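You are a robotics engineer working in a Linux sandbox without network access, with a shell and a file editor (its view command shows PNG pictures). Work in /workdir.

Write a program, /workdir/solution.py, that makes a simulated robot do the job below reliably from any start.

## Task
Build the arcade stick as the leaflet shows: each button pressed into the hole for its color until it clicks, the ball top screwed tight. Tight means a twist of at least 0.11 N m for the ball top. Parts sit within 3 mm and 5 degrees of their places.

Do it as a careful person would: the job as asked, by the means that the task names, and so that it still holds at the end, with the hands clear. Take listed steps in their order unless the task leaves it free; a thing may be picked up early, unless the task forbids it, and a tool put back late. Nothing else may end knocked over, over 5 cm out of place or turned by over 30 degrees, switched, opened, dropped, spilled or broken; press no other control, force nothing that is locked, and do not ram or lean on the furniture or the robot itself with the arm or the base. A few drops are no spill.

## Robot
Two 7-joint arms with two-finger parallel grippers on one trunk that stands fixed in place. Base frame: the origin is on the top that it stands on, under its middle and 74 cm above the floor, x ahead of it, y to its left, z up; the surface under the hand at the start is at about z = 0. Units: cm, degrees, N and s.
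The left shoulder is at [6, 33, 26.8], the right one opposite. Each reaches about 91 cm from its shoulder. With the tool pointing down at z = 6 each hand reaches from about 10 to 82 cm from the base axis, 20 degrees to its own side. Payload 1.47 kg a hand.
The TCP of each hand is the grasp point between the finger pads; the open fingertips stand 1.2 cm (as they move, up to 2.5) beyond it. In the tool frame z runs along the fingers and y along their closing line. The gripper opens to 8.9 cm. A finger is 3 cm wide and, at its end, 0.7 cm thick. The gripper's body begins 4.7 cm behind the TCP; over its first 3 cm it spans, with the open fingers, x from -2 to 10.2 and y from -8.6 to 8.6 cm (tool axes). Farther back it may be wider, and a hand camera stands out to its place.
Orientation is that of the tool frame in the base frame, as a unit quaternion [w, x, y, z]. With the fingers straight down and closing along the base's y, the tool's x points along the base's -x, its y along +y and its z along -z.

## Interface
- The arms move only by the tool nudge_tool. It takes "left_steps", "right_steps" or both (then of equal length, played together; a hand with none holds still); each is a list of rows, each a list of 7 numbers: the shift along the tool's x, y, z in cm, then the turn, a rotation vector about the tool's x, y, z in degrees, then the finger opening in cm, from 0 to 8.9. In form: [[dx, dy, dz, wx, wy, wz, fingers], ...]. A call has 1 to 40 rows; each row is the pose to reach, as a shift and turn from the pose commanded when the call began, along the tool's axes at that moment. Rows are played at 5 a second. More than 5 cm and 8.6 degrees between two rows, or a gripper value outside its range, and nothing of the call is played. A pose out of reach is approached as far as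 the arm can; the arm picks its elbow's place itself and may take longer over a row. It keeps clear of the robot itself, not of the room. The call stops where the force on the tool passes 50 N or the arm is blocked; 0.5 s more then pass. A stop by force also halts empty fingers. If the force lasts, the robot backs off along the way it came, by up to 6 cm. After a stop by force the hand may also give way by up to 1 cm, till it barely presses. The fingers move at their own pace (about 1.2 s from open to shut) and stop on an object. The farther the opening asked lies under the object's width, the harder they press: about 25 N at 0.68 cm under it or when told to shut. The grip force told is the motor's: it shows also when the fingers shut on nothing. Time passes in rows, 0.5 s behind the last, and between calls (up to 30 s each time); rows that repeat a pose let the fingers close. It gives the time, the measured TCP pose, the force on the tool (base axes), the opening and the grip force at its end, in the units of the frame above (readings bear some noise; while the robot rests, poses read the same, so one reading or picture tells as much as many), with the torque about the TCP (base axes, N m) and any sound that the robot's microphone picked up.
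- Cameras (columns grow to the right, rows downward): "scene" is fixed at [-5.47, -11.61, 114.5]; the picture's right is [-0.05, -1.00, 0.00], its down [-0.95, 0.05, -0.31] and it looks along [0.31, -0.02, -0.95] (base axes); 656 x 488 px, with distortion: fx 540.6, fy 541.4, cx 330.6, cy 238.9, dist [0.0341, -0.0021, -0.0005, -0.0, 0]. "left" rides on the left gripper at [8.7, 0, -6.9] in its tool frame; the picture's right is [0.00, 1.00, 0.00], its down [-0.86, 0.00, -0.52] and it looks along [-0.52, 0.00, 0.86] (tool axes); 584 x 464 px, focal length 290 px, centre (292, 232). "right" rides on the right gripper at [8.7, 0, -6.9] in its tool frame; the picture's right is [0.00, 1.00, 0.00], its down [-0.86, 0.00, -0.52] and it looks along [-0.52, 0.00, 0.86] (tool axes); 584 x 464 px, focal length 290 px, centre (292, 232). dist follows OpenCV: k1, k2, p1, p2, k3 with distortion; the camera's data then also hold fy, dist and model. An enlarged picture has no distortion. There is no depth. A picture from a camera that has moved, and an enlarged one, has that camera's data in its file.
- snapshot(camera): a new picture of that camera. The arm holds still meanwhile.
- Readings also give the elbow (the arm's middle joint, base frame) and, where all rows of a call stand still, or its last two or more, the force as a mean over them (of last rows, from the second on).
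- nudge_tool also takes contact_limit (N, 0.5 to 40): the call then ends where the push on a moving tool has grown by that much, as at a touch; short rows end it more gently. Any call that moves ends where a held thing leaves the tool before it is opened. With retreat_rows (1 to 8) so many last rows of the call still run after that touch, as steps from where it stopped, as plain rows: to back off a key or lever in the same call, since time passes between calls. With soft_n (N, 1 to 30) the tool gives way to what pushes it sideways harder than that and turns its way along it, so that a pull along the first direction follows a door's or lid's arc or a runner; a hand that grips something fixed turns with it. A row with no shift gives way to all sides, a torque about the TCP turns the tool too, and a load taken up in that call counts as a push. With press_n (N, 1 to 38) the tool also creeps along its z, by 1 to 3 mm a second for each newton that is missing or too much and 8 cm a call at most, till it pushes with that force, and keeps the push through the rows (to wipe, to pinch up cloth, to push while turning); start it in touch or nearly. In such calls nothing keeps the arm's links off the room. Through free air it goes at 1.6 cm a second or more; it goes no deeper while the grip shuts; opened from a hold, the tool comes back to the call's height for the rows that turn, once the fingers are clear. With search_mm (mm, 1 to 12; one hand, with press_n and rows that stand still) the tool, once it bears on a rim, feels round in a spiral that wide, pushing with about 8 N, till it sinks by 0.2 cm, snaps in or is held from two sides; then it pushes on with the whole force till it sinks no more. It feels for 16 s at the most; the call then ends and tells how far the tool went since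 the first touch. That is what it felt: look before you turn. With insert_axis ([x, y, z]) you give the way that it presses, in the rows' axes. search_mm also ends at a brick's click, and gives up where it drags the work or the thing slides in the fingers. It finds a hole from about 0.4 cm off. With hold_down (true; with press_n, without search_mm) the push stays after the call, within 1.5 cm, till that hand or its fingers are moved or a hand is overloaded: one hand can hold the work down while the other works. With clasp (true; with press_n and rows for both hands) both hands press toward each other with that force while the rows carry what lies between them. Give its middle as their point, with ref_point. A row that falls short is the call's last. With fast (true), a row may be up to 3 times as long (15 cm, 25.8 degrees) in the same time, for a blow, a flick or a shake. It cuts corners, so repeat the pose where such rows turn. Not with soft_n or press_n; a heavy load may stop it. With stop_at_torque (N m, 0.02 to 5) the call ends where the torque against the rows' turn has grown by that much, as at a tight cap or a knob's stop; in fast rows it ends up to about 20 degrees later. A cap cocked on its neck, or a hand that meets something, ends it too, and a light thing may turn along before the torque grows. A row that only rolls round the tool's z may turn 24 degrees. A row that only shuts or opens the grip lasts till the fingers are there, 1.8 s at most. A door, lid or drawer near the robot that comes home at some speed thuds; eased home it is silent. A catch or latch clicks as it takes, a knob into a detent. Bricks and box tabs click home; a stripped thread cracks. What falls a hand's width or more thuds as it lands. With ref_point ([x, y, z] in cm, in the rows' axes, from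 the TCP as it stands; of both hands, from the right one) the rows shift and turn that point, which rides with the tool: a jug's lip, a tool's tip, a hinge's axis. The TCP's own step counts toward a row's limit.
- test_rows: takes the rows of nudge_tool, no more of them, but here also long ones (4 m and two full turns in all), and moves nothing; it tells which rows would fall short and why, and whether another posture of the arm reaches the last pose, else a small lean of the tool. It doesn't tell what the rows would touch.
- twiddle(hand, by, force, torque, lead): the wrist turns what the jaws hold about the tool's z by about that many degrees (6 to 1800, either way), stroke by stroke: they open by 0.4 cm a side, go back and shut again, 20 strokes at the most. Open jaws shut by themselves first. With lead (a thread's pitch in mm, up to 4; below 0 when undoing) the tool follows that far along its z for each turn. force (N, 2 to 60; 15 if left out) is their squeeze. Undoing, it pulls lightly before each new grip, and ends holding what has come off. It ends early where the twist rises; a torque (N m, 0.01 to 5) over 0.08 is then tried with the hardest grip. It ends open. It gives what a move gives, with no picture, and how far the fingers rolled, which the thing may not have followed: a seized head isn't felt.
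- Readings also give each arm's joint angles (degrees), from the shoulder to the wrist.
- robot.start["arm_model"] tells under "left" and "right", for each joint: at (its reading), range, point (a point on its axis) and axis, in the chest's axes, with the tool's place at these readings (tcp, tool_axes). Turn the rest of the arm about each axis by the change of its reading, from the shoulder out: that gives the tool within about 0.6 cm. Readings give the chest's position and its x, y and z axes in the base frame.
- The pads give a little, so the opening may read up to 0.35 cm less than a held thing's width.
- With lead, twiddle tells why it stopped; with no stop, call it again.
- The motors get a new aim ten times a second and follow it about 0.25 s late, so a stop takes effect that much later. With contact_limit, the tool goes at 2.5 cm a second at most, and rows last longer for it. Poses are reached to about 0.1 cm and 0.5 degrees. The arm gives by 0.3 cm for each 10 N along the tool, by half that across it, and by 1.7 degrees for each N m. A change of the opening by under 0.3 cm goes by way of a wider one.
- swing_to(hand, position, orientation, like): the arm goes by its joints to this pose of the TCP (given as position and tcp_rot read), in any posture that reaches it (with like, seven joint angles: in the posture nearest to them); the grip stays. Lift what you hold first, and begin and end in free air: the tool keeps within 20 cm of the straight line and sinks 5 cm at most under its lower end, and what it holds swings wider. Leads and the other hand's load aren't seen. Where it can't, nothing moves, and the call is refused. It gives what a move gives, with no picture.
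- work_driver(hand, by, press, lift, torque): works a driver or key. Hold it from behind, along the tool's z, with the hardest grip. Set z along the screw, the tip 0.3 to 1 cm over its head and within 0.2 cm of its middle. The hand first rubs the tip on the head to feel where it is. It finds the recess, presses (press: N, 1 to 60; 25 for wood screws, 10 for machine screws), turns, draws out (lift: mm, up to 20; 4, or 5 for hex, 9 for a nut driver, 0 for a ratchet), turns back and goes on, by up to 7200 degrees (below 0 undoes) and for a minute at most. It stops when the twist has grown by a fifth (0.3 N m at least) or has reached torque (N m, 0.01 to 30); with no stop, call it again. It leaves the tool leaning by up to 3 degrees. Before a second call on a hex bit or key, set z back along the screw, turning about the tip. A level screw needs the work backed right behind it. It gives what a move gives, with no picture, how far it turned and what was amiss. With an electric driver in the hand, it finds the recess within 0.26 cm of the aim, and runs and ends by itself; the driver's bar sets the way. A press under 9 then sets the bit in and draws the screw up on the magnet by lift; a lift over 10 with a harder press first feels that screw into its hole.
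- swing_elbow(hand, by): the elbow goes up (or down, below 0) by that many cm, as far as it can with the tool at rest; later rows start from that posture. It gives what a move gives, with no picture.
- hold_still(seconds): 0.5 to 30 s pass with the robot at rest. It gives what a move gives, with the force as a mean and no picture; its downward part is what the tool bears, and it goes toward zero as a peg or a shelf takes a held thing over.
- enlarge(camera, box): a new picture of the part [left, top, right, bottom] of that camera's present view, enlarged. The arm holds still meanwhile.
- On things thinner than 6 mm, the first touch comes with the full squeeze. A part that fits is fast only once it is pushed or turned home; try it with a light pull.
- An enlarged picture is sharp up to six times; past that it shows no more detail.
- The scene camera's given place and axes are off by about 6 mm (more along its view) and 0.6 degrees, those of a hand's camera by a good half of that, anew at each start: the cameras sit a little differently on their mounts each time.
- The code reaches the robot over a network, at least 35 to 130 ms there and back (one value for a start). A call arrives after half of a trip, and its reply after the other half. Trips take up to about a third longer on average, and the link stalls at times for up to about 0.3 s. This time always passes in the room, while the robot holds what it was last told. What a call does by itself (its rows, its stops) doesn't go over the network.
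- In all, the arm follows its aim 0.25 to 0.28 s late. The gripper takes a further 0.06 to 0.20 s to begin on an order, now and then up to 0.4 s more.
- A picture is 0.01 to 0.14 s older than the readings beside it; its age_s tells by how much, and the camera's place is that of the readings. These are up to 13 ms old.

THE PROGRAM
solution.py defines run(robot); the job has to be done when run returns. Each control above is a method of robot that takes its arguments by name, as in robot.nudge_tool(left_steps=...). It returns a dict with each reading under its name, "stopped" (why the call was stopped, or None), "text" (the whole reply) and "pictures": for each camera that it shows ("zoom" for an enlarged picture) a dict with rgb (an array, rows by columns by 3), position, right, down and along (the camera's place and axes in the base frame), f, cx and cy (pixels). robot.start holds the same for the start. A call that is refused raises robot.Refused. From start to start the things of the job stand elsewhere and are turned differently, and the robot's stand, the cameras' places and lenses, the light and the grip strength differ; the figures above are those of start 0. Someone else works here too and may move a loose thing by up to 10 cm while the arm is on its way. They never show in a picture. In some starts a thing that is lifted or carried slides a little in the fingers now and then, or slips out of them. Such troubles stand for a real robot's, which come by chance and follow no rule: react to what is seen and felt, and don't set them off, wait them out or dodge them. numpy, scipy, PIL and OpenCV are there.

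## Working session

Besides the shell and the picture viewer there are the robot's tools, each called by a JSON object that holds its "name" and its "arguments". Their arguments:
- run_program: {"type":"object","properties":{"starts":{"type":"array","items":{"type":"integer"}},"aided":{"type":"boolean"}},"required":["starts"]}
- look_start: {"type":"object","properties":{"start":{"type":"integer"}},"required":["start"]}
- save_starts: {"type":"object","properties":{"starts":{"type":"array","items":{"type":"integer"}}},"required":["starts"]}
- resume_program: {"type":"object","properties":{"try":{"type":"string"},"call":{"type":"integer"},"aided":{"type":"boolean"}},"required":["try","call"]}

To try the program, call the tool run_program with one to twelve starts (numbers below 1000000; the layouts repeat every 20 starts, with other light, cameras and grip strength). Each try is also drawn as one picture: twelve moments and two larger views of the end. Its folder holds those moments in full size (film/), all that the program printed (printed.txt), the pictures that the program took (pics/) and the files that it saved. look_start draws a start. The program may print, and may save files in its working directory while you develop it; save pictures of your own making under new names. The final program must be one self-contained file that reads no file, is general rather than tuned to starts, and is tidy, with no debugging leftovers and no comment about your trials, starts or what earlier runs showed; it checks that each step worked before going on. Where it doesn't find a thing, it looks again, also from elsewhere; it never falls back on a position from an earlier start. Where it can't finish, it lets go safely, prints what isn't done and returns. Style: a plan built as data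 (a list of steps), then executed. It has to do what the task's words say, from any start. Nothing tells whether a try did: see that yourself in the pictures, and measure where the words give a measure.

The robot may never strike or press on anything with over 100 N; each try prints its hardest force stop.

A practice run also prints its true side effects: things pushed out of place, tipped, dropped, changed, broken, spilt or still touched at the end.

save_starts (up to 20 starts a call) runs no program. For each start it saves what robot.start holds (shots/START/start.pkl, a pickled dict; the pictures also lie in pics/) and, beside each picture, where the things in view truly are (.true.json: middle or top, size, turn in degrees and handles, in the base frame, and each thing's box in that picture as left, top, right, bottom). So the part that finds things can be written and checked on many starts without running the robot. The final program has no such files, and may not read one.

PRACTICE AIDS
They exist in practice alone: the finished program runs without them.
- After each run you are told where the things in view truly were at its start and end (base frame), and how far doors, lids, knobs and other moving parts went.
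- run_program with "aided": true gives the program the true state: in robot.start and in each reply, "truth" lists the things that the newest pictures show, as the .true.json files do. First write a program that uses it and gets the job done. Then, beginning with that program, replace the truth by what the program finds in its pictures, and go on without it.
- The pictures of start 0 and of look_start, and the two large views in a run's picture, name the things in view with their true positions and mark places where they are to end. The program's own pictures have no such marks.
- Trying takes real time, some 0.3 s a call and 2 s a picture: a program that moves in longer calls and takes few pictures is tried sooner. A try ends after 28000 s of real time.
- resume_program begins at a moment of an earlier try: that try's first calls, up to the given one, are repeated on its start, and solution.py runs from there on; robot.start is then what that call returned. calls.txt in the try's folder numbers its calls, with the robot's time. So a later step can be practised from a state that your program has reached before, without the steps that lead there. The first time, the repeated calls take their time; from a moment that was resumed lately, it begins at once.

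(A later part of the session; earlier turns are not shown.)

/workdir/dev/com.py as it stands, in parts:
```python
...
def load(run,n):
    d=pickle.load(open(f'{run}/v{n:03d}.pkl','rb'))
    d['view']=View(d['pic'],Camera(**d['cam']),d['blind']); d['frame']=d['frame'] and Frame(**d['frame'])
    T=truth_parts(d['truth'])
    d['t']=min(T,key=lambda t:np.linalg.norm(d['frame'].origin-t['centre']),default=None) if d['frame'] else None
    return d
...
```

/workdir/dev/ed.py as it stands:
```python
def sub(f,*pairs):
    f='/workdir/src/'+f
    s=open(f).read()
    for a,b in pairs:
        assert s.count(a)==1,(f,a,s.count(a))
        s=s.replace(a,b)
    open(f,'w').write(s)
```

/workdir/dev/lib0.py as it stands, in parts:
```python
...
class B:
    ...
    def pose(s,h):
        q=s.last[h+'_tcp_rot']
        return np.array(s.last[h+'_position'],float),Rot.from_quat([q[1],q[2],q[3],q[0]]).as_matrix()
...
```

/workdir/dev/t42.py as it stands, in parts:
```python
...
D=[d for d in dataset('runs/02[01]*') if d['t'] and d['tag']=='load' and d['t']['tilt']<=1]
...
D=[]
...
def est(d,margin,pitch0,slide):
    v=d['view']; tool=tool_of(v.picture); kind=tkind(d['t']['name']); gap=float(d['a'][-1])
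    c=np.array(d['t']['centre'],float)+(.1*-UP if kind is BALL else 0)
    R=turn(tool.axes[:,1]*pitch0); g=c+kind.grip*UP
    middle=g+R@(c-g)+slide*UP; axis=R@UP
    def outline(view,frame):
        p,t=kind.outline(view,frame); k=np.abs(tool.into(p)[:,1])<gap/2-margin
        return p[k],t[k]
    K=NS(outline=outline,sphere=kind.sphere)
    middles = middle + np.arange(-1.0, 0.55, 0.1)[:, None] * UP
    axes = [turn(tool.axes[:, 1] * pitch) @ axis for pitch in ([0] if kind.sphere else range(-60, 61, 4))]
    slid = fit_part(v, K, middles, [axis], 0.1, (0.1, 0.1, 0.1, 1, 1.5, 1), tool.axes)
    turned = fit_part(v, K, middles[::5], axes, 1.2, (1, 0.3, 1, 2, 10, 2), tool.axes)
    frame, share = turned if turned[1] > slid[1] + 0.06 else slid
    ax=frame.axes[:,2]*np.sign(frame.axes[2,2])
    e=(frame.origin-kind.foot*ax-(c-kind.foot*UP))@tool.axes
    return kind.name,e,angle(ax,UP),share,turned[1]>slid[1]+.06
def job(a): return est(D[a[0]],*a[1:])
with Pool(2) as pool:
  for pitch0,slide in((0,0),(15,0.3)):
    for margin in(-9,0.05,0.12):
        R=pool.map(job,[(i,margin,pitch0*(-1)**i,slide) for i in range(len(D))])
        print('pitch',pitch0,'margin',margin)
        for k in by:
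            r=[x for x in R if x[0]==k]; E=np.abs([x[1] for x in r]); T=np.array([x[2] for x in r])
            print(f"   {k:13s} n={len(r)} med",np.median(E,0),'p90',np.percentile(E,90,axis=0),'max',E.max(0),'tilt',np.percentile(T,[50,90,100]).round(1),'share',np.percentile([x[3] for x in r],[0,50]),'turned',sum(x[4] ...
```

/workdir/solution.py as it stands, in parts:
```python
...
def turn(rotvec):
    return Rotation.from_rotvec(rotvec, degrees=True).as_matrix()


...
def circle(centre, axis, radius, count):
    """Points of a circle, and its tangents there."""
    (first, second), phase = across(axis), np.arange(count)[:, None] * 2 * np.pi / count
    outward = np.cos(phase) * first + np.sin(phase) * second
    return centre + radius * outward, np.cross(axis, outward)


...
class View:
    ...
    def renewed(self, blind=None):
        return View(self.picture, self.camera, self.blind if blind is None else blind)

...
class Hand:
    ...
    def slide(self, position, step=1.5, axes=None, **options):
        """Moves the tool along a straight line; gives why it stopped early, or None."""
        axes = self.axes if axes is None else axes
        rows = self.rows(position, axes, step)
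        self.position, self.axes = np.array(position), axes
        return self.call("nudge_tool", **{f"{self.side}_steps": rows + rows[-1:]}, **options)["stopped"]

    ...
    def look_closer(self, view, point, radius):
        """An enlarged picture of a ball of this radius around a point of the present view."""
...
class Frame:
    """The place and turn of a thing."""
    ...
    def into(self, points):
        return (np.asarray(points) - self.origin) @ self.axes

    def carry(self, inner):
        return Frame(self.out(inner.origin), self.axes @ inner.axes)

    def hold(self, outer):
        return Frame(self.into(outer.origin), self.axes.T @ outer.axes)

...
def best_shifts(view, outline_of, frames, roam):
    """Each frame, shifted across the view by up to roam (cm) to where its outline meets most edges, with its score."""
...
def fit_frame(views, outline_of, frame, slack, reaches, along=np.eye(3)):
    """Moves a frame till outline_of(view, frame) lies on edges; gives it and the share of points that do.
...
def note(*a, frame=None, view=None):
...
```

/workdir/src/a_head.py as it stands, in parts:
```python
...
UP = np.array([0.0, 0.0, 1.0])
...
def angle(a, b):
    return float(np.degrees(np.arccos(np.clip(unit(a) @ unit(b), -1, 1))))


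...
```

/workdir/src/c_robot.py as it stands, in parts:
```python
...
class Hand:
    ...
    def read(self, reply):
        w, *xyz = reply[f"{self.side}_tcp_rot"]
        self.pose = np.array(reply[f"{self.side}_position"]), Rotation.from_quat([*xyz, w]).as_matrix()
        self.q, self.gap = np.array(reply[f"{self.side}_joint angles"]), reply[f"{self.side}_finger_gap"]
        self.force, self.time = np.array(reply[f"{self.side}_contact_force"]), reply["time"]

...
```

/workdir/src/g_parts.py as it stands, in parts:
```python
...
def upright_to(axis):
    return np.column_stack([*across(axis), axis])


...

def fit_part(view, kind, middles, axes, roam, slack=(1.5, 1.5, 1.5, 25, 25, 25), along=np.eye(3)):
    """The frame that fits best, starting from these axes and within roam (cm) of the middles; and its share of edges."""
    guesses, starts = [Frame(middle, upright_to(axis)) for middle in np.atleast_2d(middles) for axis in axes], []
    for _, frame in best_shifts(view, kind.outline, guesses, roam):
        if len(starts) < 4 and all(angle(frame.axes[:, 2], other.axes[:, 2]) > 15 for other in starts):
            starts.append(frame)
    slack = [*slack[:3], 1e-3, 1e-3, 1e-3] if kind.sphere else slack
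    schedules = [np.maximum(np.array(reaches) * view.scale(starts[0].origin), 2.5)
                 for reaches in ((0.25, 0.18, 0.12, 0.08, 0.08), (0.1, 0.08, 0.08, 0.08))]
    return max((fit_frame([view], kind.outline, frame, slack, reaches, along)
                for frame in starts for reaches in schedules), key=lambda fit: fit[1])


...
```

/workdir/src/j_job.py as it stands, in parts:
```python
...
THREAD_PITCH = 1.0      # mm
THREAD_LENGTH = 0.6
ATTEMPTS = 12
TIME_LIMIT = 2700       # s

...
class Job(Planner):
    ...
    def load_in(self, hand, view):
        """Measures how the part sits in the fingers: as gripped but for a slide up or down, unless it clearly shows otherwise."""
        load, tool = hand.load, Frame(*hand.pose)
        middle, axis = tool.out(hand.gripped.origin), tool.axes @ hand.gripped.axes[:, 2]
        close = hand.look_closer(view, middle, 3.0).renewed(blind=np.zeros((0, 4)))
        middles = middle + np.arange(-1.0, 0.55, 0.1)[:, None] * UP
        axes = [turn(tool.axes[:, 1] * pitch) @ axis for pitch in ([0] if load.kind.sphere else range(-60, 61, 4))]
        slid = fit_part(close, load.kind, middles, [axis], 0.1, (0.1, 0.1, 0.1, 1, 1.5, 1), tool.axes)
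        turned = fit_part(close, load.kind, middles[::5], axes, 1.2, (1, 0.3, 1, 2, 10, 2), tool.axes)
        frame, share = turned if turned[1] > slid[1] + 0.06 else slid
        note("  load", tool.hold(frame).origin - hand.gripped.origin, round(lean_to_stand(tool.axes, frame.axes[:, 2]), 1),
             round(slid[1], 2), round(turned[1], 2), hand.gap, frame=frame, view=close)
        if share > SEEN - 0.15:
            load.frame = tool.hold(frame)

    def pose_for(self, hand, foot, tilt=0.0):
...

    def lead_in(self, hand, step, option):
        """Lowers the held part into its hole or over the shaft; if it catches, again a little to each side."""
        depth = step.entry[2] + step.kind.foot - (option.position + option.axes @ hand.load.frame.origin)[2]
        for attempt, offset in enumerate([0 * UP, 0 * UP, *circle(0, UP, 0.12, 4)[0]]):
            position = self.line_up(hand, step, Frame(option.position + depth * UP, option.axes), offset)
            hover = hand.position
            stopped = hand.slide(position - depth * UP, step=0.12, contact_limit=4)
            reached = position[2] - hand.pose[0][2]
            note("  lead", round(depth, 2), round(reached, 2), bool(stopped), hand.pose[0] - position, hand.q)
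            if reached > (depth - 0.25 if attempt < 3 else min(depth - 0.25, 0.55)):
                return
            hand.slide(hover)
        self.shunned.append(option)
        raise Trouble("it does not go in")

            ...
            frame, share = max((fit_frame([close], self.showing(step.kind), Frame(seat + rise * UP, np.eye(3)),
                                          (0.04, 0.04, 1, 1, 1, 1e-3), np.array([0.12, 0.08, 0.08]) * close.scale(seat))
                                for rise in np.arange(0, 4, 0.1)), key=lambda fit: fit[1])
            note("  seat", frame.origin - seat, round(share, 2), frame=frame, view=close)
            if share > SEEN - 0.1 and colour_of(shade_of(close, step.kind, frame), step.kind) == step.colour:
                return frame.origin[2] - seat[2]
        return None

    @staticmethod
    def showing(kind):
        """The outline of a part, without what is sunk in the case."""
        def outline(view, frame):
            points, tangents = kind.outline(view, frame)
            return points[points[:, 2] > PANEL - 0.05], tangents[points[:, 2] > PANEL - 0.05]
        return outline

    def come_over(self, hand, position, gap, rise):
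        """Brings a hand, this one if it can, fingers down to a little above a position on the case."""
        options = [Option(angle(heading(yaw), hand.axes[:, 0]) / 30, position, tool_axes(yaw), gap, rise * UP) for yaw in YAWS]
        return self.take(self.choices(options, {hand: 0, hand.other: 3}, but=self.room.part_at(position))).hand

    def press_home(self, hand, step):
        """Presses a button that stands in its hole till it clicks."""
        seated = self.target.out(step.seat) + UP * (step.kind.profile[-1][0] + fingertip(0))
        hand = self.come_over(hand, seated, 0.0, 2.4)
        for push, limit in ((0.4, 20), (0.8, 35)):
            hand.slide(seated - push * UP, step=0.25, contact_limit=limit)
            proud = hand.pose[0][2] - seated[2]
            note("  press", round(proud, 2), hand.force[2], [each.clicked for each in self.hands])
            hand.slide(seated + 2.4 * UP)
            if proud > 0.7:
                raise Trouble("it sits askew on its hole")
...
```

```bash
cd /workdir && python - <<'EOF'
s=open('dev/t42.py').read()
a=s.index("    slid = fit_part"); 
s=s[:a]+'''    slid = fit_part(v, K, middles, [axis], 0.1, (0.1, 0.1, 0.1, 1, 1.5, 1), tool.axes)
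    out=[]
    def rec(fit):
        frame,share=fit
        ax=frame.axes[:,2]*np.sign(frame.axes[2,2])
        return dict(e=(frame.origin-kind.foot*ax-(c-kind.foot*UP))@tool.axes,t=angle(ax,UP),s=share,off=np.linalg.norm((frame.origin-middle)[:2]),goff=np.linalg.norm((frame.origin+kind.grip*ax-g)[:2]))
    return kind.name,rec(slid),[rec(fit_part(v, K, middles[::5], axes, 1.2, (sl, min(sl,0.3), sl, 2, 10, 2), tool.axes)) for sl in(1,.3,.1)]
def job(a): return est(D[a[0]],*a[1:])
O={}
with Pool(2) as pool:
  for pitch0,slide in((0,0),(8,0),(20,0.3)):
    for margin in(0.05,):
        O[pitch0,margin]=pool.map(job,[(i,margin,pitch0*(-1)**i,slide) for i in range(len(D))])
pickle.dump(O,open('dev/t43.pkl','wb'))
'''
open('dev/t43.py','w').write(s)
EOF
time OMP_NUM_THREADS=1 timeout 570 python dev/t43.py
cat > dev/t44.py <<'EOF'
import pickle,numpy as np
np.set_printoptions(precision=2,suppress=True)
O=pickle.load(open('dev/t43.pkl','rb'))
for (p,m),R in O.items():
  print('pitch',p)
  for j in range(3):
    for a,b in((.06,0),(.06,.2),(.04,.3),(.1,0),(.1,.2)):
      s=f'  slack {j} margin {a}+{b}: '
      for k in('shaft cover','button','washer'):
        r=[(x[2][j] if x[2][j]['s']>x[1]['s']+a+b*x[2][j]['goff'] else x[1]) for x in R if k in x[0]]
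        E=np.array([abs(x['e'][0]) for x in r]); T=np.array([x['t'] for x in r])
        s+=f"{k[-6:]} ex {np.percentile(E,[50,90,100])} tilt>3: {(T>3).sum():2d} >9: {(T>9).sum():2d} | "
      print(s)
EOF
python dev/t44.py
```

```text
pitch 0
  slack 0 margin 0.06+0:  cover ex [0.06 0.1  0.36] tilt>3:  2 >9:  2 | button ex [0.04 0.12 0.15] tilt>3:  0 >9:  0 | washer ex [0.04 0.07 0.1 ] tilt>3:  0 >9:  0 | 
  slack 0 margin 0.06+0.2:  cover ex [0.05 0.09 0.13] tilt>3:  0 >9:  0 | button ex [0.04 0.12 0.15] tilt>3:  0 >9:  0 | washer ex [0.05 0.07 0.1 ] tilt>3:  0 >9:  0 | 
  slack 0 margin 0.04+0.3:  cover ex [0.05 0.09 0.13] tilt>3:  0 >9:  0 | button ex [0.04 0.12 0.15] tilt>3:  0 >9:  0 | washer ex [0.04 0.07 0.1 ] tilt>3:  0 >9:  0 | 
  slack 0 margin 0.1+0:  cover ex [0.06 0.09 0.13] tilt>3:  0 >9:  0 | button ex [0.04 0.12 0.15] tilt>3:  0 >9:  0 | washer ex [0.05 0.07 0.1 ] tilt>3:  0 >9:  0 | 
  slack 0 margin 0.1+0.2:  cover ex [0.05 0.09 0.13] tilt>3:  0 >9:  0 | button ex [0.04 0.12 0.15] tilt>3:  0 >9:  0 | washer ex [0.05 0.07 0.1 ] tilt>3:  0 >9:  0 | 
  slack 1 margin 0.06+0:  cover ex [0.06 0.12 0.36] tilt>3:  5 >9:  3 | button ex [0.04 0.12 0.15] tilt>3:  0 >9:  0 | washer ex [0.05 0.07 0.1 ] tilt>3:  0 >9:  0 | 
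  slack 1 margin 0.06+0.2:  cover ex [0.05 0.09 0.13] tilt>3:  1 >9:  0 | button ex [0.04 0.12 0.15] tilt>3:  0 >9:  0 | washer ex [0.05 0.07 0.1 ] tilt>3:  0 >9:  0 | 
  slack 1 margin 0.04+0.3:  cover ex [0.06 0.09 0.13] tilt>3:  0 >9:  0 | button ex [0.04 0.12 0.15] tilt>3:  0 >9:  0 | washer ex [0.05 0.07 0.1 ] tilt>3:  0 >9:  0 | 
  slack 1 margin 0.1+0:  cover ex [0.05 0.09 0.13] tilt>3:  1 >9:  0 | button ex [0.04 0.12 0.15] tilt>3:  0 >9:  0 | washer ex [0.05 0.07 0.1 ] tilt>3:  0 >9:  0 | 
  slack 1 margin 0.1+0.2:  cover ex [0.06 0.09 0.13] tilt>3:  0 >9:  0 | button ex [0.04 0.12 0.15] tilt>3:  0 >9:  0 | washer ex [0.05 0.07 0.1 ] tilt>3:  0 >9:  0 | 
  slack 2 margin 0.06+0:  cover ex [0.05 0.1  0.92] tilt>3:  3 >9:  3 | button ex [0.04 0.12 0.15] tilt>3:  0 >9:  0 | washer ex [0.05 0.07 0.1 ] tilt>3:  0 >9:  0 | 
  slack 2 margin 0.06+0.2:  cover ex [0.05 0.09 0.13] tilt>3:  0 >9:  0 | button ex [0.04 0.12 0.15] tilt>3:  0 >9:  0 | washer ex [0.05 0.07 0.1 ] tilt>3:  0 >9:  0 | 
  slack 2 margin 0.04+0.3:  cover ex [0.05 0.09 0.13] tilt>3:  0 >9:  0 | button ex [0.04 0.12 0.15] tilt>3:  0 >9:  0 | washer ex [0.05 0.07 0.1 ] tilt>3:  0 >9:  0 | 
  slack 2 margin 0.1+0:  cover ex [0.05 0.09 0.53] tilt>3:  2 >9:  2 | button ex [0.04 0.12 0.15] tilt>3:  0 >9:  0 | washer ex [0.05 0.07 0.1 ] tilt>3:  0 >9:  0 | 
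  slack 2 margin 0.1+0.2:  cover ex [0.05 0.09 0.13] tilt>3:  0 >9:  0 | button ex [0.04 0.12 0.15] tilt>3:  0 >9:  0 | washer ex [0.05 0.07 0.1 ] tilt>3:  0 >9:  0 | 
pitch 8
  slack 0 margin 0.06+0:  cover ex [0.06 0.3  1.87] tilt>3: 13 >9:  9 | button ex [0.05 0.14 0.18] tilt>3:  5 >9:  0 | washer ex [0.04 0.1  0.12] tilt>3:  0 >9:  0 | 
  slack 0 margin 0.06+0.2:  cover ex [0.06 0.27 1.25] tilt>3: 13 >9:  6 | button ex [0.06 0.15 0.23] tilt>3:  6 >9:  0 | washer ex [0.04 0.1  0.12] tilt>3:  0 >9:  0 | 
  slack 0 margin 0.04+0.3:  cover ex [0.06 0.26 1.25] tilt>3: 13 >9:  4 | button ex [0.06 0.14 0.18] tilt>3:  5 >9:  0 | washer ex [0.04 0.1  0.12] tilt>3:  0 >9:  0 | 
  slack 0 margin 0.1+0:  cover ex [0.06 0.3  1.87] tilt>3: 13 >9:  9 | button ex [0.07 0.15 0.23] tilt>3: 10 >9:  0 | washer ex [0.04 0.1  0.12] tilt>3:  0 >9:  0 | 
  slack 0 margin 0.1+0.2:  cover ex [0.06 0.26 1.25] tilt>3: 14 >9:  5 | button ex [0.07 0.16 0.23] tilt>3: 13 >9:  0 | washer ex [0.04 0.1  0.12] tilt>3:  0 >9:  0 | 
  slack 1 margin 0.06+0:  cover ex [0.07 0.35 1.33] tilt>3: 17 >9:  9 | button ex [0.05 0.13 0.17] tilt>3:  4 >9:  0 | washer ex [0.06 0.12 0.22] tilt>3:  0 >9:  0 | 
  slack 1 margin 0.06+0.2:  cover ex [0.07 0.28 1.33] tilt>3: 19 >9:  5 | button ex [0.06 0.14 0.18] tilt>3:  5 >9:  0 | washer ex [0.06 0.12 0.22] tilt>3:  0 >9:  0 | 
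  slack 1 margin 0.04+0.3:  cover ex [0.07 0.24 1.33] tilt>3: 19 >9:  4 | button ex [0.06 0.14 0.18] tilt>3:  5 >9:  0 | washer ex [0.06 0.12 0.18] tilt>3:  1 >9:  0 | 
  slack 1 margin 0.1+0:  cover ex [0.07 0.35 1.33] tilt>3: 19 >9:  9 | button ex [0.07 0.15 0.23] tilt>3: 10 >9:  0 | washer ex [0.06 0.12 0.22] tilt>3:  0 >9:  0 | 
  slack 1 margin 0.1+0.2:  cover ex [0.07 0.29 1.33] tilt>3: 22 >9:  5 | button ex [0.08 0.17 0.24] tilt>3: 15 >9:  0 | washer ex [0.06 0.12 0.18] tilt>3:  1 >9:  0 | 
  slack 2 margin 0.06+0:  cover ex [0.13 0.4  1.33] tilt>3: 35 >9: 13 | button ex [0.05 0.15 0.24] tilt>3:  5 >9:  0 | washer ex [0.13 0.26 0.29] tilt>3:  1 >9:  0 | 
  slack 2 margin 0.06+0.2:  cover ex [0.14 0.34 1.33] tilt>3: 39 >9:  7 | button ex [0.05 0.15 0.24] tilt>3:  6 >9:  0 | washer ex [0.11 0.25 0.29] tilt>3:  2 >9:  0 | 
  slack 2 margin 0.04+0.3:  cover ex [0.14 0.33 1.33] tilt>3: 39 >9:  5 | button ex [0.05 0.15 0.24] tilt>3:  6 >9:  0 | washer ex [0.11 0.25 0.29] tilt>3:  2 >9:  0 | 
  slack 2 margin 0.1+0:  cover ex [0.14 0.4  1.33] tilt>3: 37 >9: 13 | button ex [0.06 0.16 0.24] tilt>3: 11 >9:  0 | washer ex [0.11 0.25 0.29] tilt>3:  2 >9:  0 | 
  slack 2 margin 0.1+0.2:  cover ex [0.16 0.34 1.33] tilt>3: 41 >9:  5 | button ex [0.06 0.19 0.24] tilt>3: 14 >9:  0 | washer ex [0.11 0.25 0.29] tilt>3:  2 >9:  0 | 
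pitch 20
  slack 0 margin 0.06+0:  cover ex [0.06 0.14 0.99] tilt>3:  8 >9:  4 | button ex [0.05 0.13 0.17] tilt>3:  3 >9:  0 | washer ex [0.04 0.09 0.12] tilt>3:  0 >9:  0 | 
  slack 0 margin 0.06+0.2:  cover ex [0.06 0.14 0.99] tilt>3:  8 >9:  4 | button ex [0.05 0.13 0.17] tilt>3:  3 >9:  0 | washer ex [0.04 0.09 0.12] tilt>3:  0 >9:  0 | 
  slack 0 margin 0.04+0.3:  cover ex [0.06 0.14 0.99] tilt>3:  8 >9:  4 | button ex [0.05 0.13 0.17] tilt>3:  3 >9:  0 | washer ex [0.04 0.09 0.12] tilt>3:  0 >9:  0 | 
  slack 0 margin 0.1+0:  cover ex [0.06 0.14 0.99] tilt>3:  8 >9:  4 | button ex [0.05 0.13 0.17] tilt>3:  3 >9:  0 | washer ex [0.04 0.09 0.12] tilt>3:  0 >9:  0 | 
  slack 0 margin 0.1+0.2:  cover ex [0.06 0.14 0.99] tilt>3:  8 >9:  4 | button ex [0.05 0.13 0.17] tilt>3:  3 >9:  0 | washer ex [0.04 0.09 0.12] tilt>3:  0 >9:  0 | 
  slack 1 margin 0.06+0:  cover ex [0.07 0.26 0.4 ] tilt>3: 14 >9:  4 | button ex [0.05 0.13 0.16] tilt>3:  3 >9:  0 | washer ex [0.05 0.11 0.14] tilt>3:  0 >9:  0 | 
  slack 1 margin 0.06+0.2:  cover ex [0.07 0.26 0.71] tilt>3: 14 >9:  5 | button ex [0.05 0.13 0.16] tilt>3:  3 >9:  0 | washer ex [0.05 0.11 0.14] tilt>3:  0 >9:  0 | 
  slack 1 margin 0.04+0.3:  cover ex [0.07 0.26 0.71] tilt>3: 14 >9:  5 | button ex [0.05 0.13 0.16] tilt>3:  3 >9:  0 | washer ex [0.05 0.11 0.14] tilt>3:  0 >9:  0 | 
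  slack 1 margin 0.1+0:  cover ex [0.07 0.26 0.4 ] tilt>3: 14 >9:  4 | button ex [0.05 0.13 0.16] tilt>3:  3 >9:  0 | washer ex [0.05 0.11 0.14] tilt>3:  0 >9:  0 | 
  slack 1 margin 0.1+0.2:  cover ex [0.07 0.26 0.71] tilt>3: 14 >9:  5 | button ex [0.05 0.13 0.16] tilt>3:  3 >9:  0 | washer ex [0.05 0.11 0.14] tilt>3:  0 >9:  0 | 
  slack 2 margin 0.06+0:  cover ex [0.12 0.38 0.53] tilt>3: 22 >9:  8 | button ex [0.07 0.14 0.23] tilt>3:  3 >9:  0 | washer ex [0.07 0.16 0.42] tilt>3:  1 >9:  0 | 
  slack 2 margin 0.06+0.2:  cover ex [0.13 0.46 0.84] tilt>3: 22 >9: 11 | button ex [0.07 0.14 0.23] tilt>3:  3 >9:  0 | washer ex [0.07 0.16 0.42] tilt>3:  1 >9:  0 | 
  slack 2 margin 0.04+0.3:  cover ex [0.13 0.64 0.84] tilt>3: 22 >9: 12 | button ex [0.07 0.14 0.23] tilt>3:  3 >9:  0 | washer ex [0.07 0.16 0.42] tilt>3:  1 >9:  0 | 
  slack 2 margin 0.1+0:  cover ex [0.12 0.41 0.71] tilt>3: 22 >9:  9 | button ex [0.07 0.14 0.23] tilt>3:  3 >9:  0 | washer ex [0.07 0.16 0.42] tilt>3:  1 >9:  0 | 
  slack 2 margin 0.1+0.2:  cover ex [0.13 0.63 0.84] tilt>3: 24 >9: 14 | button ex [0.07 0.14 0.49] tilt>3:  4 >9:  1 | washer ex [0.07 0.16 0.42] tilt>3:  1 >9:  0 | 
real	2m26.983s
user	4m15.800s
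sys	0m4.701s
```

```bash
cd /workdir && cat > /tmp/e.py <<'EOF'
exec(open('dev/ed.py').read())
sub('g_parts.py',
('''def fit_part(view, kind, middles, axes, roam, slack=(1.5, 1.5, 1.5, 25, 25, 25), along=np.eye(3)):
    """The frame that fits best, starting from these axes and within roam (cm) of the middles; and its share of edges."""
    guesses, starts = [Frame(middle, upright_to(axis)) for middle in np.atleast_2d(middles) for axis in axes], []
    for _, frame in best_shifts(view, kind.outline, guesses, roam):''',
'''def fit_part(view, kind, middles, axes, roam, slack=(1.5, 1.5, 1.5, 25, 25, 25), along=np.eye(3), outline=None):
    """The frame that fits best, starting from these axes and within roam (cm) of the middles; and its share of edges."""
    outline, starts = outline or kind.outline, []
    guesses = [Frame(middle, upright_to(axis)) for middle in np.atleast_2d(middles) for axis in axes]
    for _, frame in best_shifts(view, outline, guesses, roam):'''),
('''fit_frame([view], kind.outline, frame, slack, reaches, along)''','''fit_frame([view], outline, frame, slack, reaches, along)'''))
sub('j_job.py',
('''        load, tool = hand.load, Frame(*hand.pose)
        middle, axis = tool.out(hand.gripped.origin), tool.axes @ hand.gripped.axes[:, 2]
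        close = hand.look_closer(view, middle, 3.0).renewed(blind=np.zeros((0, 4)))
        middles = middle + np.arange(-1.0, 0.55, 0.1)[:, None] * UP
        axes = [turn(tool.axes[:, 1] * pitch) @ axis for pitch in ([0] if load.kind.sphere else range(-60, 61, 4))]
        slid = fit_part(close, load.kind, middles, [axis], 0.1, (0.1, 0.1, 0.1, 1, 1.5, 1), tool.axes)
        turned = fit_part(close, load.kind, middles[::5], axes, 1.2, (1, 0.3, 1, 2, 10, 2), tool.axes)
        frame, share = turned if turned[1] > slid[1] + 0.06 else slid
''','''        kind, tool = hand.load.kind, Frame(*hand.pose)
        gripped = tool.carry(hand.gripped)

        def clear_of_pads(view, frame):
            points, tangents = kind.outline(view, frame)
            clear = np.abs(tool.into(points)[:, 1]) < hand.gap / 2 - 0.05
            return points[clear], tangents[clear]

        close = hand.look_closer(view, gripped.origin, 3.0).renewed(blind=np.zeros((0, 4)))
        middles, axis = gripped.origin + np.arange(-1.0, 0.55, 0.1)[:, None] * UP, gripped.axes[:, 2]
        axes = [turn(tool.axes[:, 1] * pitch) @ axis for pitch in ([0] if kind.sphere else range(-60, 61, 4))]
        slid = fit_part(close, kind, middles, [axis], 0.1, (0.1, 0.1, 0.1, 1, 1.5, 1), tool.axes, clear_of_pads)
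        turned = fit_part(close, kind, middles[::5], axes, 1.2, (1, 0.3, 1, 2, 10, 2), tool.axes, clear_of_pads)
        sideways = np.linalg.norm((turned[0].out(kind.grip * UP) - gripped.out(kind.grip * UP))[:2])
        frame, share = turned if turned[1] > slid[1] + 0.04 + min(0.3 * sideways, 0.2) else slid
'''),
('''            load.frame = tool.hold(frame)
''','''            hand.load.frame = tool.hold(frame)
'''),
('''THREAD_LENGTH = 0.6
''','''THREAD_LENGTH = 0.6
SHOULDER = 1.3          # how far under its tip the shaft widens
'''),
('''    def lead_in(self, hand, step, option):
''','''    @staticmethod
    def lower(hand, position, depth):
        """Lowers the tool from a position till it touches, and gives how far it came.
        A part that rests on the shaft's shoulder is tried a little to each side."""
        axes, offsets = hand.axes, [*circle(0, UP, 0.09, 6)[0], *circle(0, UP, 0.15, 12)[0][1::2]]
        hand.slide(position - depth * UP, step=0.12, contact_limit=4)
        for offset in offsets if depth > SHOULDER + 0.4 else ():
            if abs(position[2] - hand.pose[0][2] - SHOULDER) > 0.2:
                break
            note("   shoulder", hand.pose[0] - position)
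            hand.slide(position + offset - (SHOULDER - 0.3) * UP, axes=axes)
            hand.slide(position + offset - depth * UP, step=0.12, contact_limit=4)
        return position[2] - hand.pose[0][2]

    def lead_in(self, hand, step, option):
'''),
('''            hover = hand.position
            stopped = hand.slide(position - depth * UP, step=0.12, contact_limit=4)
            reached = position[2] - hand.pose[0][2]
            note("  lead", round(depth, 2), round(reached, 2), bool(stopped), hand.pose[0] - position, hand.q)
            if reached > (depth - 0.25 if attempt < 3 else min(depth - 0.25, 0.55)):
''','''            hover = hand.position
            reached = self.lower(hand, position, depth)
            note("  lead", round(depth, 2), round(reached, 2), hand.pose[0] - position, hand.q)
            if reached > min(depth - 0.25, SHOULDER + 0.5 if attempt < 3 else 0.55):
'''))
EOF
python /tmp/e.py && sh dev/build.sh && python -m pyflakes solution.py; cat src/h_room.py src/i_plan.py
```

```text
# ---------------------------------------------------------------- what stands on the table

PEGS = np.array([(0, -6.5, 1.6), (6.5, -6.5, 1.6), (6.5, 0, 1.6)])


def solid(frame, faces):
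    """A convex body from faces (normal, point) of a frame."""
    normals, points = (np.array(part, float) for part in zip(*faces))
    normals = unit(normals) @ frame.axes.T
    return normals, (normals * frame.out(points)).sum(1)


def slab(frame, half, top):
    return solid(frame, [(UP, top * UP)] + [(s * e, s * e * np.r_[half, 0]) for s in (-1, 1) for e in np.eye(3)[:2]])


class Room:
    """The things on the table, as far as they are known."""

    def __init__(self, bases):
        self.bases, self.case, self.leaflet = bases, None, None
        self.boards, self.parts, self.fitted = [], [], {}
        self.bare = np.zeros(GRID.shape[:2])

    def platforms(self):
        """The level things, as (frame, half size, top)."""
        foot = Frame(self.leaflet.out([LEAFLET_DEPTH / 2, 0, 0]), self.leaflet.axes)
        return [(self.case, CASE_HALF, PANEL), (foot, (LEAFLET_DEPTH / 2, PAGE_HALF), LEAFLET_FOOT),
                *((board, (10, 10), BOARD) for board in self.boards)]

    def solids(self):
        """The page, its prop, the case and the low things; before they are known, a block that encloses them."""
        if self.case is None:
            return [slab(Frame(np.array([60.0, 0, 0]), np.eye(3)), (35, 80), 28)]
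        ridge, front = on_page(0, PAGE_HEIGHT), np.cross(PAGE_UP, [0, 1, 0])
        backs = [(PAGE_HALF, (-front, ridge - front)), (PROP_HALF, ((ridge[2], 0, LEAFLET_DEPTH - ridge[0]), ridge))]
        return [solid(self.leaflet, [(front, ridge), back, (UP, ridge), ((-1, 0, 0), (0, 0, 0)),
                                     ((0, 1, 0), (0, half, 0)), ((0, -1, 0), (0, -half, 0))])
                for half, back in backs] + [slab(*platform) for platform in self.platforms()]

    def fitted_parts(self):
        return [replace(part, frame=self.case.carry(part.frame)) for part in self.fitted.values()]

    def part_at(self, point):
        """The loose part that is known to be straight under or over a point, if any."""
        return next((part for part in self.parts[::-1] if part.kind and np.linalg.norm((part.frame.origin - point)[:2]) < 1), None)

    def fit(self, step, part):
        """Takes note of a part that is now fast on the case, in whose frame it is given."""
        self.fitted[step] = part
        place = self.case.out(part.frame.origin)
        self.parts = [loose for loose in self.parts
                      if np.linalg.norm((loose.frame.origin - place)[:2]) > (1 if loose.kind else 3)]

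    def drums(self, but=None):
        """Cylinders as (middle, axis, radius, half height)."""
        drums = [(np.r_[base[:2], 0], UP, 6.3, 1.5) for base in self.bases[:2]]
        if self.case is not None:
            drums.append((self.case.out(SHAFT), UP, 0.45, SHAFT_TOP - PANEL))
            drums += [(peg, UP, 0.6, 0.7) for board in self.boards if self.case.into(board.origin)[1] > 0
                      for peg in board.out(PEGS)]
        loose = [part for part in self.parts if part is not but and (part.kind or part.frame.origin[2] < PANEL)]
        return drums + [drum for part in loose + self.fitted_parts() for drum in part.drums()]

    def distance(self, points, but=None):
        """From each point to the nearest hard thing."""
        flat = points.reshape(-1, 3)
        least = np.min([flat[:, 2]] + [(flat @ normals.T - offsets).max(1) for normals, offsets in self.solids()], 0)
        low = np.flatnonzero(flat[:, 2] < 18)
        for middle, axis, radius, half in self.drums(but):
            offset = flat[low] - middle
            along = offset @ axis
            aside = np.sqrt(np.maximum(np.einsum("ij,ij->i", offset, offset) - along ** 2, 0)) - radius
            along = np.abs(along) - half
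            gap = np.hypot(np.maximum(aside, 0), np.maximum(along, 0)) + np.minimum(np.maximum(aside, along), 0)
            least[low] = np.minimum(least[low], gap)
        return least.reshape(points.shape[:-1])

    def clearance(self, balls, but=None):
        return (self.distance(balls[..., :3], but) - balls[..., 3]).min(-1)

    def bare_around(self, points):
        """How far the bare wood reaches round each point."""
        cells = np.clip(np.rint((points[..., :2] - GRID[0, 0]) / CELL), 0, np.array(self.bare.shape) - 1).astype(int)
        return self.bare[cells[..., 0], cells[..., 1]]

    def floor(self, point):
        return max([0.0] + [top for frame, half, top in self.platforms() if (np.abs(frame.into(point)[:2]) < half).all()])

    def resting_places(self, near):
        """Level, bare places with their costs, the best ones near a point."""
        others = np.array([drum[0][:2] for drum in self.drums()])
        places = []
        for x, y in GRID[::8, ::8].reshape(-1, 2):
            point = np.array([x, y, 0.0])
            space = min(self.bare_around(point), np.linalg.norm(others - point[:2], axis=1).min() - 1.5)
            from_robot = min(np.linalg.norm((point - base)[:2]) for base in self.bases)
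            if space > 3.5 and from_robot > 18 and len({self.floor(p) for p in circle(point, UP, 3.2, 8)[0]}) == 1:
                cost = np.linalg.norm(point - near) / 20 + max(7 - space, 0) / 2 + max(25 - from_robot, 0) / 4
                places.append((cost, point + UP * self.floor(point)))
        best = []
        for cost, point in sorted(places, key=lambda place: place[0]):
            if len(best) < 16 and all(np.linalg.norm(point - other) > 6 for _, other in best):
                best.append((cost, point))
        return best

    def hides(self, eye, points):
        """Which points lie behind the case or the leaflet."""
        hidden = False
        for normals, offsets in self.solids()[:3]:
            rate = (eye - points) @ normals.T + 1e-9
            crossing = (offsets - points @ normals.T) / rate
            hidden = hidden | (np.where(rate < 0, crossing, 0).max(-1) < np.where(rate > 0, crossing, 1).min(-1))
        return hidden

    def check(self, view):
        """Makes sure that the case and the leaflet stand where they did, as far as the view shows them."""
        for name, frame, (points, tangents) in (("case", self.case, CASE_RIM), ("leaflet", self.leaflet, PAGE_RIM)):
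            seen = view.shows(frame.out(points), 12) & ~self.hides(view.position, frame.out(points) + 0.3 * UP)
            rim = rigid((points[seen], tangents[seen]))
            if seen.sum() > 40 and fit_frame([view], rim, frame, (0.3, 0.3, 0.1, 0.2, 0.2, 0.5), (6, 3, 2))[1] < 0.45:
                raise Moved(f"the {name} is not where it was")

    def furnish(self, views):
        """Finds the boards and the bare wood; what the views do not show is taken to be as it was."""
        places = outline_places(views, BOARD_OUTLINE, 0.02, bearing(self.case.axes[:, 0]) + np.arange(-45, 45), 12)
        places += [(board, 1.0) for board in self.boards]
        seen = from_above(views, 0, lambda view: np.ones_like(view.logs[..., 0]))[..., 0] > 0
        wood = np.where(seen, from_above(views, 0, lambda view: view.share("wood"))[..., 0] > 0.3, self.bare > 0)
        wood |= ndimage.binary_closing(wood, iterations=int(2 / CELL))
        self.bare, self.boards = ndimage.distance_transform_edt(np.pad(wood[1:-1, 1:-1], 1)) * CELL, []
        for frame, score in places:
            spots = frame.out(rectangle(8, 8, 0, 2)[0])
            taken = any(np.linalg.norm(frame.origin - board.origin) < 19 for board in self.boards)
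            if score > 0.3 and len(self.boards) < 2 and not taken and (self.bare_around(spots) > 0).mean() > 0.7 \
                    and (np.abs(self.case.into(spots)[:, :2]) > CASE_HALF).any(1).all():
                self.boards.append(frame)

    def spots(self, view):
        """The patches of colour in a view that may be loose parts."""
        found = []
        for colour in KINDS:
            mask = cv2.morphologyEx(view.share(colour).astype(np.uint8) * view.open_view, cv2.MORPH_CLOSE, np.ones((3, 3)))
            contours = cv2.findContours(mask, cv2.RETR_LIST, cv2.CHAIN_APPROX_NONE)[0]
            found += [self.spot(view, colour, cv2.convexHull(contour)) for contour in contours
                      if cv2.contourArea(contour, True) < -6]
        return [part for part in found if part]

    def spot(self, view, colour, hull):
        pixel = np.array(cv2.minAreaRect(hull)[0])
        middle = next(point for level in (PANEL, BOARD, 0.0) for point in [view.on_level(pixel, level + 1.4)]
                      if self.floor(point) >= level)
        rim = view.ray(hull[:, 0]) * np.linalg.norm(middle - view.position) @ np.column_stack(across(view.ray(pixel)))
        short, long = np.sort(cv2.minAreaRect(rim.astype(np.float32))[1]) + 1 / view.scale(middle)
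        known = [(base, 7.5 if colour == "white" else 5.0) for base in self.bases]
        known += [(part.frame.origin, 1.8) for part in self.fitted_parts()]
        if short < 0.9 or not 1.2 < long < min(5.2, 3 * short) or self.hides(view.position, middle) \
                or any(np.linalg.norm((middle - point)[:2]) < radius for point, radius in known):
            return None
        within = cv2.fillConvexPoly(np.zeros_like(view.colours), hull, 1)
        filled = (view.colours[within > 0] == COLOURS.index(colour)).mean()
        around = view.colours[cv2.dilate(within, None, iterations=int(0.5 * view.scale(middle))) > 0]
        leading = COLOURS[np.bincount(around, minlength=len(COLOURS))[:len(HUES) + (colour == "white")].argmax()]
        on_table = (self.bare_around(circle(middle, UP, 3.0, 12)[0]) > 0).mean() > 0.3
        if filled > (0.7 if colour == "white" else 0.4) and leading == colour and (on_table or self.floor(middle) > 0):
            return Part(colour, Frame(middle, np.eye(3)), float(np.sqrt(short * long)), trust=0.0)
        return None

    def notice(self, views):
        """Adds the parts that these views show, and forgets those in whose place they show bare wood."""
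        for spot in (spot for view in views for spot in self.spots(view)):
            part = next((part for part in self.parts if part.colour == spot.colour
                         and np.linalg.norm(part.frame.origin - spot.frame.origin) < 2.2), spot)
            if part is spot:
                self.parts.append(part)
            part.trust += 1
            if part.kind is None:
                part.frame.origin = part.frame.origin + (spot.frame.origin - part.frame.origin) / max(part.trust, 1)
                part.width += (spot.width - part.width) / max(part.trust, 1)
        for view, part in itertools.product(views, self.parts):
            middle = part.frame.origin
            if view.shows(middle, 8) and not self.hides(view.position, middle):
                around = view.project(circle(middle, unit(view.position - middle), 0.5, 12)[0])
                if (view.pick(view.colours, around) == COLOURS.index("wood")).all():
                    part.trust -= 1.5
        self.parts = [part for part in self.parts if part.trust > 0]
        for part in self.parts:
            part.trust = min(part.trust, 3.0)


# ---------------------------------------------------------------- choosing poses and ways

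LEAST_SELF_CLEARANCE = 2.3
REST = (-42, 61, 34)    # an idle arm points backwards, which turns its shoulder away from the work
STRAIGHT = 16           # how far a part may lean in the hand and still be fitted without a second grip
YAWS = range(0, 360, 15)


@dataclass
class Option:
    """A pose for a hand, entered in a straight line from `back` behind it."""
    cost: float
    position: np.ndarray
    axes: np.ndarray
    gap: float
    back: np.ndarray = field(default_factory=lambda: np.zeros(3))
    hand: Hand = None
    q: np.ndarray = None


def padded_hand(gap):
    """The gripper with a margin that grows from the fingertips backwards."""
    balls = hand_balls(round(gap, 1)).copy()
    balls[:, 3] += np.interp(fingertip(gap) - balls[:, 2], (1, 7), (0.08, 0.5))
    return balls


def lean_to_stand(axes, axis):
    """The lean of the tool at which a part with this axis would stand upright."""
    x, _, z = axis @ axes
    return np.degrees(np.arctan2(x, -z))


def look_options(point, slant=35, side=None, distances=(19, 26)):
    """Poses whose camera sees the point, best from this slant off the vertical and from this side."""
    options, aim = [], turn([0, 12, 0]) @ CAMERA_ALONG
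    for yaw, lean, distance in itertools.product(YAWS, range(-55, 31, 13), distances):
        axes = tool_axes(yaw, lean)
        cost = abs(angle(axes @ aim, -UP) - slant) / 15 + abs(distance - distances[0]) / 7
        cost += 0 if side is None else angle(heading(yaw), heading(side)) / 15
        options.append(Option(cost, point - axes @ (CAMERA_AT + distance * aim), axes, BIG.width + 1.5))
    return options


def grasp_options(part):
    """Ways to grip a part square to its axis. Those that need no second grip come first, then those with which
    it can be stood up without a corner of the fingers meeting the table."""
    kind, options = part.kind, []
    ends = (1, -1) if kind.reversible else (1,)
    for end, roll, pitch in itertools.product(ends, YAWS, (*range(-180, 180, 10), -15, 15)):
        axis = end * part.frame.axes[:, 2]
        y = turn(axis * roll) @ across(axis)[0]
        z = turn(y * pitch) @ -axis
        if z[2] > -0.25 or abs(y[2]) > 0.5:
            continue
        axes = np.column_stack([np.cross(y, z), y, z])
        lean = lean_to_stand(axes, axis)
        cost = (abs(lean) > STRAIGHT) * 3 + abs(lean) / 40 + max(0, lean - 60, -25 - lean) / 5 + angle(z, -UP) / 30 + 3 * abs(y[2])
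        contact, back = part.frame.origin + kind.grip * axis, 4.5 * unit(UP - y * y[2] - z)
        stood = heading(np.clip(lean - np.clip(lean, -kind.topples, kind.topples), -60, 60))
        for (rank, bite), aside in itertools.product(enumerate(kind.bites), (0, -0.6, 0.6, -1.1, 1.1)):
            position = contact + axes @ [aside, 0, bite - fingertip(kind.width)]
            corner = kind.foot + kind.grip - bite * stood[0] + aside * stood[1] - 1.5 * abs(stood[1])
            extra = 0.7 * rank + 2 * abs(aside) + 6 * (abs(lean) > STRAIGHT and corner < 0.25)
            options += [Option(cost + extra + 1.5 - play, position, axes, kind.width + play, back) for play in (1.5, 0.8)]
    return options


def righted(axes, axis, but=0.0):
    """Tool axes turned the shortest way to where a held part's axis is within `but` degrees of upright."""
    tilt = angle(axes @ axis, UP)
    about = unit(np.cross(axes @ axis, UP)) if tilt < 175 else -axes[:, 1]
    return turn(about * max(tilt - but, 0)) @ axes


def place_options(load, feet, tilts, gap, rise):
    """Ways to bring a held part's lowest point to one of the feet (cost, point), with one of the tilts (cost, degrees)."""
    options = []
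    for end, (tilt_cost, tilt) in itertools.product((1, -1) if load.kind.reversible else (1,), tilts):
        axis = end * load.frame.axes[:, 2]
        level = righted(tool_axes(0), axis, tilt)
        for yaw, (foot_cost, foot) in itertools.product(YAWS if level[2, 2] < -0.05 else (), feet):
            axes = turn(UP * yaw) @ level
            position = foot + UP * load.kind.lowest(level @ axis) - axes @ load.frame.origin
            options.append(Option(tilt_cost + foot_cost + angle(level[:, 2], -UP) / 30, position, axes, gap, UP * rise))
    return options


class Planner:
    """Finds postures and ways that keep both arms clear of the room and of each other."""

    def __init__(self, robot):
        self.hands = [Hand(robot, side) for side in SIDES]
        self.hands[0].other, self.hands[1].other = self.hands[::-1]
        self.room = Room([hand.arm.shoulder for hand in self.hands] + [np.zeros(3)])
        self.columns = np.vstack([TRUNK_CORE] + [hand.arm.balls[hand.arm.link_of <= 1] for hand in self.hands])
        self.shunned = []
        self.rest = {hand: self.posture(hand, REST, 150) for hand in self.hands}

    @staticmethod
    def posture(hand, position, yaw, lean=0.0):
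        """The posture for a pose that is given for the left arm and mirrored for the right."""
        position = np.array([position]) * [1, -hand.arm.mirror, 1]
        axes = tool_axes(-hand.arm.mirror * yaw, lean)[None]
        return hand.arm.solve(position, axes, hand.arm.seeds(position, axes, 0))[0][0]

    def clearances(self, hand, q, tool, other, but=None):
        """For each posture, the room left to the things on the table and to the robot itself."""
        balls = np.concatenate([placed(tool, *hand.arm.poses(q)), hand.arm.body(q)[:, hand.arm.link_of >= 2]], 1)
        own = np.minimum(hand.arm.self_clearance(q, tool), ball_gaps(balls[:, balls[0, :, 3] > 0.7], other[other[:, 3] > 1.0]))
        balls[:, len(tool):, 3] += 1.0
        return self.room.clearance(balls, but), own

    def sort_out(self, hand, options, but):
        """Those options of one opening that the hand can take, each with its posture and full cost."""
        tool = padded_hand(options[0].gap)
        position, axes, back = (np.array([getattr(o, name) for o in options]) for name in ("position", "axes", "back"))
        along = np.array([placed(tool, position + share * back, axes) for share in (0, 0.4, 1)])
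        room = self.room.clearance(along, but).min(0)
        keep = np.tile(np.flatnonzero((room > 0) & (ball_gaps(along, self.columns).min(0) > LEAST_SELF_CLEARANCE)), 3)
        if not len(keep):
            return []
        swivel, arm, other = np.repeat([0, -25, 25], len(keep) // 3), hand.arm, hand.other.shape(self.rest[hand.other])
        position, axes, back, room = position[keep], axes[keep], back[keep], room[keep]
        end, good = arm.solve(position, axes, arm.seeds(position, axes, swivel))
        start, good_too = arm.solve(position + back, axes, end)
        links, own = np.minimum(*(self.clearances(hand, q, tool + [0, 0, 0, -0.05], other, but) for q in (start, end)))
        balls = placed(tool, position, axes)
        cloth = ((self.room.bare_around(balls) == 0) & (balls[..., 2] - balls[..., 3] < 4)).mean(1)
        cost = (2 * np.maximum(0.7 - room, 0) + np.interp(own, (2.2, 2.8, 4.2), (7, 2.5, 0)) + np.abs(swivel) / 25 + 10 * cloth
                + np.maximum(np.abs(end[:, 6]) - 120, 0) / 25 + np.maximum(55 - end[:, 3], 0) / 10
                + np.maximum(np.abs(end[:, 4]) - 90, 0) / 30 + np.abs(start - hand.q).max(1) / 120)
        good &= good_too & (links > 0) & (own > LEAST_SELF_CLEARANCE) & (np.abs(start - end).max(1) < 30)
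        return [replace(options[keep[k]], cost=options[keep[k]].cost + cost[k], hand=hand, q=start[k])
                for k in np.flatnonzero(good)]

    def choices(self, options, hands, but=None):
        """The options that a hand can take, the cheapest first; `hands` maps each hand to its extra cost."""
        options, ready = sorted(options, key=lambda option: option.cost), []
        for first in range(0, len(options), 240):
            batch = options[first:first + 240]
            for hand, gap in itertools.product(hands, {option.gap for option in batch}):
                found = self.sort_out(hand, [option for option in batch if option.gap == gap], but)
                ready += [replace(option, cost=option.cost + hands[hand]) for option in found]
            ready.sort(key=lambda option: option.cost)
            while ready and (first + 240 >= len(options) or ready[0].cost < batch[-1].cost + 2):
                yield ready.pop(0)

    def carried(self, hand):
        tool = padded_hand(hand.gap)
        if hand.load is None:
            return tool
        return np.vstack([tool, np.r_[hand.load.frame.origin, max(hand.load.kind.foot, 1.0)]])

    def is_free(self, hand, a, b):
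        """Whether the joints can go straight from one posture to another."""
        q = np.linspace(a, b, int(np.abs(b - a).max() / 2) + 6)
        room, own = self.clearances(hand, q, self.carried(hand), hand.other.shape())
        position = hand.arm.poses(q)[0]
        gone = np.r_[0, np.linalg.norm(np.diff(position, axis=0), axis=1).cumsum()]
        ramps = [np.minimum(end + far, max(end, 0) + 0.15 * far) for end, far in ((room[0], gone), (room[-1], gone[-1] - gone))]
        wanted = np.minimum(np.minimum(*ramps) - 0.3, 2.0)
        off_line = np.linalg.norm(position - np.linspace(position[0], position[-1], len(q)), axis=1).max()
        return (room >= wanted).all() and own.min() > min(own[0] - 0.3, own[-1] - 0.3, 3.5) \
            and off_line < 17 and position[:, 2].min() > position[[0, -1], 2].min() - 3

    def above(self, hand, q):
        """Postures with the tool drawn back and up from where it is in q."""
        position, axes = (a[0] for a in hand.arm.poses(q[None]))
        outward = heading(bearing(position - hand.arm.shoulder))
        places = np.array([position + up * UP - back * axes[:, 2] + out * outward for up, back, out in
                           ((0, 6, 0), (4, 0, -9), (4, 0, 9), (12, 0, 0), (5, 5, 8), (24, 0, 0), (20, 0, 10), (14, 0, -8))])
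        found, good = hand.arm.solve(places, np.tile(axes, (len(places), 1, 1)), np.tile(q, (len(places), 1)))
        return list(found[good & (np.abs(found - q).max(1) < 90)])

    def way(self, hand, goal, refused):
        """The postures by which the hand can get to a goal, or None; it leaves out the refused moves.
        A part is carried as low as can be."""
        high = [self.posture(hand, place, yaw) for place, yaw in (([36, 36, 38], 0), ([32, 8, 38], -45), ([16, 68, 38], 75))]
        near = [q for between in np.linspace(hand.q, goal, 3 if hand.load else 2) for q in self.above(hand, between)]
        vias = np.array(near + high)
        room, own = self.clearances(hand, vias, self.carried(hand), hand.other.shape())
        nodes = np.vstack([hand.q, goal, vias[(room > 1.2) & (own > LEAST_SELF_CLEARANCE)]])
        cost = 1 + np.abs(nodes[:, None] - nodes).max(-1) / 50
        if hand.load:
            heights = np.maximum(hand.arm.poses(nodes)[0][:, 2] / 12, 1)
            cost *= np.outer(heights, heights)
        queue, done = [(cost[0, 1], 0.0, [0])], set()
        while queue:
            _, spent, path = heapq.heappop(queue)
            last, move = path[-1], nodes[path[-2:]]
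            if last in done or (last and (any(np.abs(move - other).max() < 2 for other in refused)
                                          or not self.is_free(hand, *move))):
                continue
            if last == 1:
                return list(nodes[path[1:]])
            done.add(last)
            for k in set(range(len(nodes))) - done:
                onward = spent + cost[last, k]
                heapq.heappush(queue, (onward + cost[k, 1] * (k != 1), onward, path + [k]))
        return None

    def travel(self, hand, goal, tries=2):
        """Takes the arm to a posture; tells whether it got there."""
        refused = []
        while np.abs(hand.q - goal).max() > 1 and len(refused) < tries:
            way = self.way(hand, goal, refused)
            if way is None:
                return False
            failed = next((q for q in way if not hand.swing(q)), None)
            if failed is None:
                return True
            refused.append([hand.q, failed])
        return len(refused) < tries

    def back_off(self, hand):
        """Draws the tool a little way towards where it has most room."""
        places = hand.position + 4 * all_directions(40)
        q, good = hand.arm.solve(places, np.tile(hand.axes, (40, 1, 1)), np.tile(hand.q, (40, 1)))
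        room, own = self.clearances(hand, q, self.carried(hand), hand.other.shape())
        hand.slide(places[(np.minimum(room, 3) + np.minimum(own, 6) + places[:, 2] / 10 + 9 * good).argmax()], contact_limit=10)

    def park(self, hand):
        for _ in range(5):
            if self.travel(hand, self.rest[hand], tries=4):
                return
            self.back_off(hand)
        raise Trouble(f"the {hand.side} arm finds no way to its resting place")

    def shuns(self, option):
        return any(option.hand is other.hand and np.linalg.norm(option.position - other.position) < 0.9
                   and np.linalg.norm(rotvec(option.axes @ other.axes.T)) < 18 for other in self.shunned)

    def take(self, choices, patience=12):
        """Goes to the start of the first choice that the robot can carry out."""
        for option in itertools.islice(itertools.filterfalse(self.shuns, choices), patience):
            hand = option.hand
            self.park(hand.other)
            if hand.load is None and abs(hand.asked - option.gap) > 0.05:
                hand.fingers(option.gap)
            if self.travel(hand, option.q) and (not option.back.any() or hand.can_slide(option.position)):
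                return option
            self.shunned.append(option)
            if not self.way(hand, self.rest[hand], []):
                self.back_off(hand)
        raise Unreachable("no pose for it is in reach")

    def sights(self, point, hands, radius=1.5, **wishes):
        """Poses from which a camera has a free view of a ball round this point."""
        for option in self.choices(look_options(point, **wishes), hands):
            hand, eye = option.hand, option.position + option.axes @ CAMERA_AT
            rim = circle(point, unit(eye - point), radius, 8)[0]
            rays = np.linspace(rim, eye, 25)[:-1].reshape(-1, 3)
            robot = np.vstack([hand.arm.body(option.q[None])[0], hand.other.shape(self.rest[hand.other]), TRUNK])
            free = ball_gaps(np.c_[rays, np.zeros(len(rays))], robot) > 0.3
            if free and not self.room.hides(eye, rim).any():
                yield option
python3.13: No module named pyflakes
```

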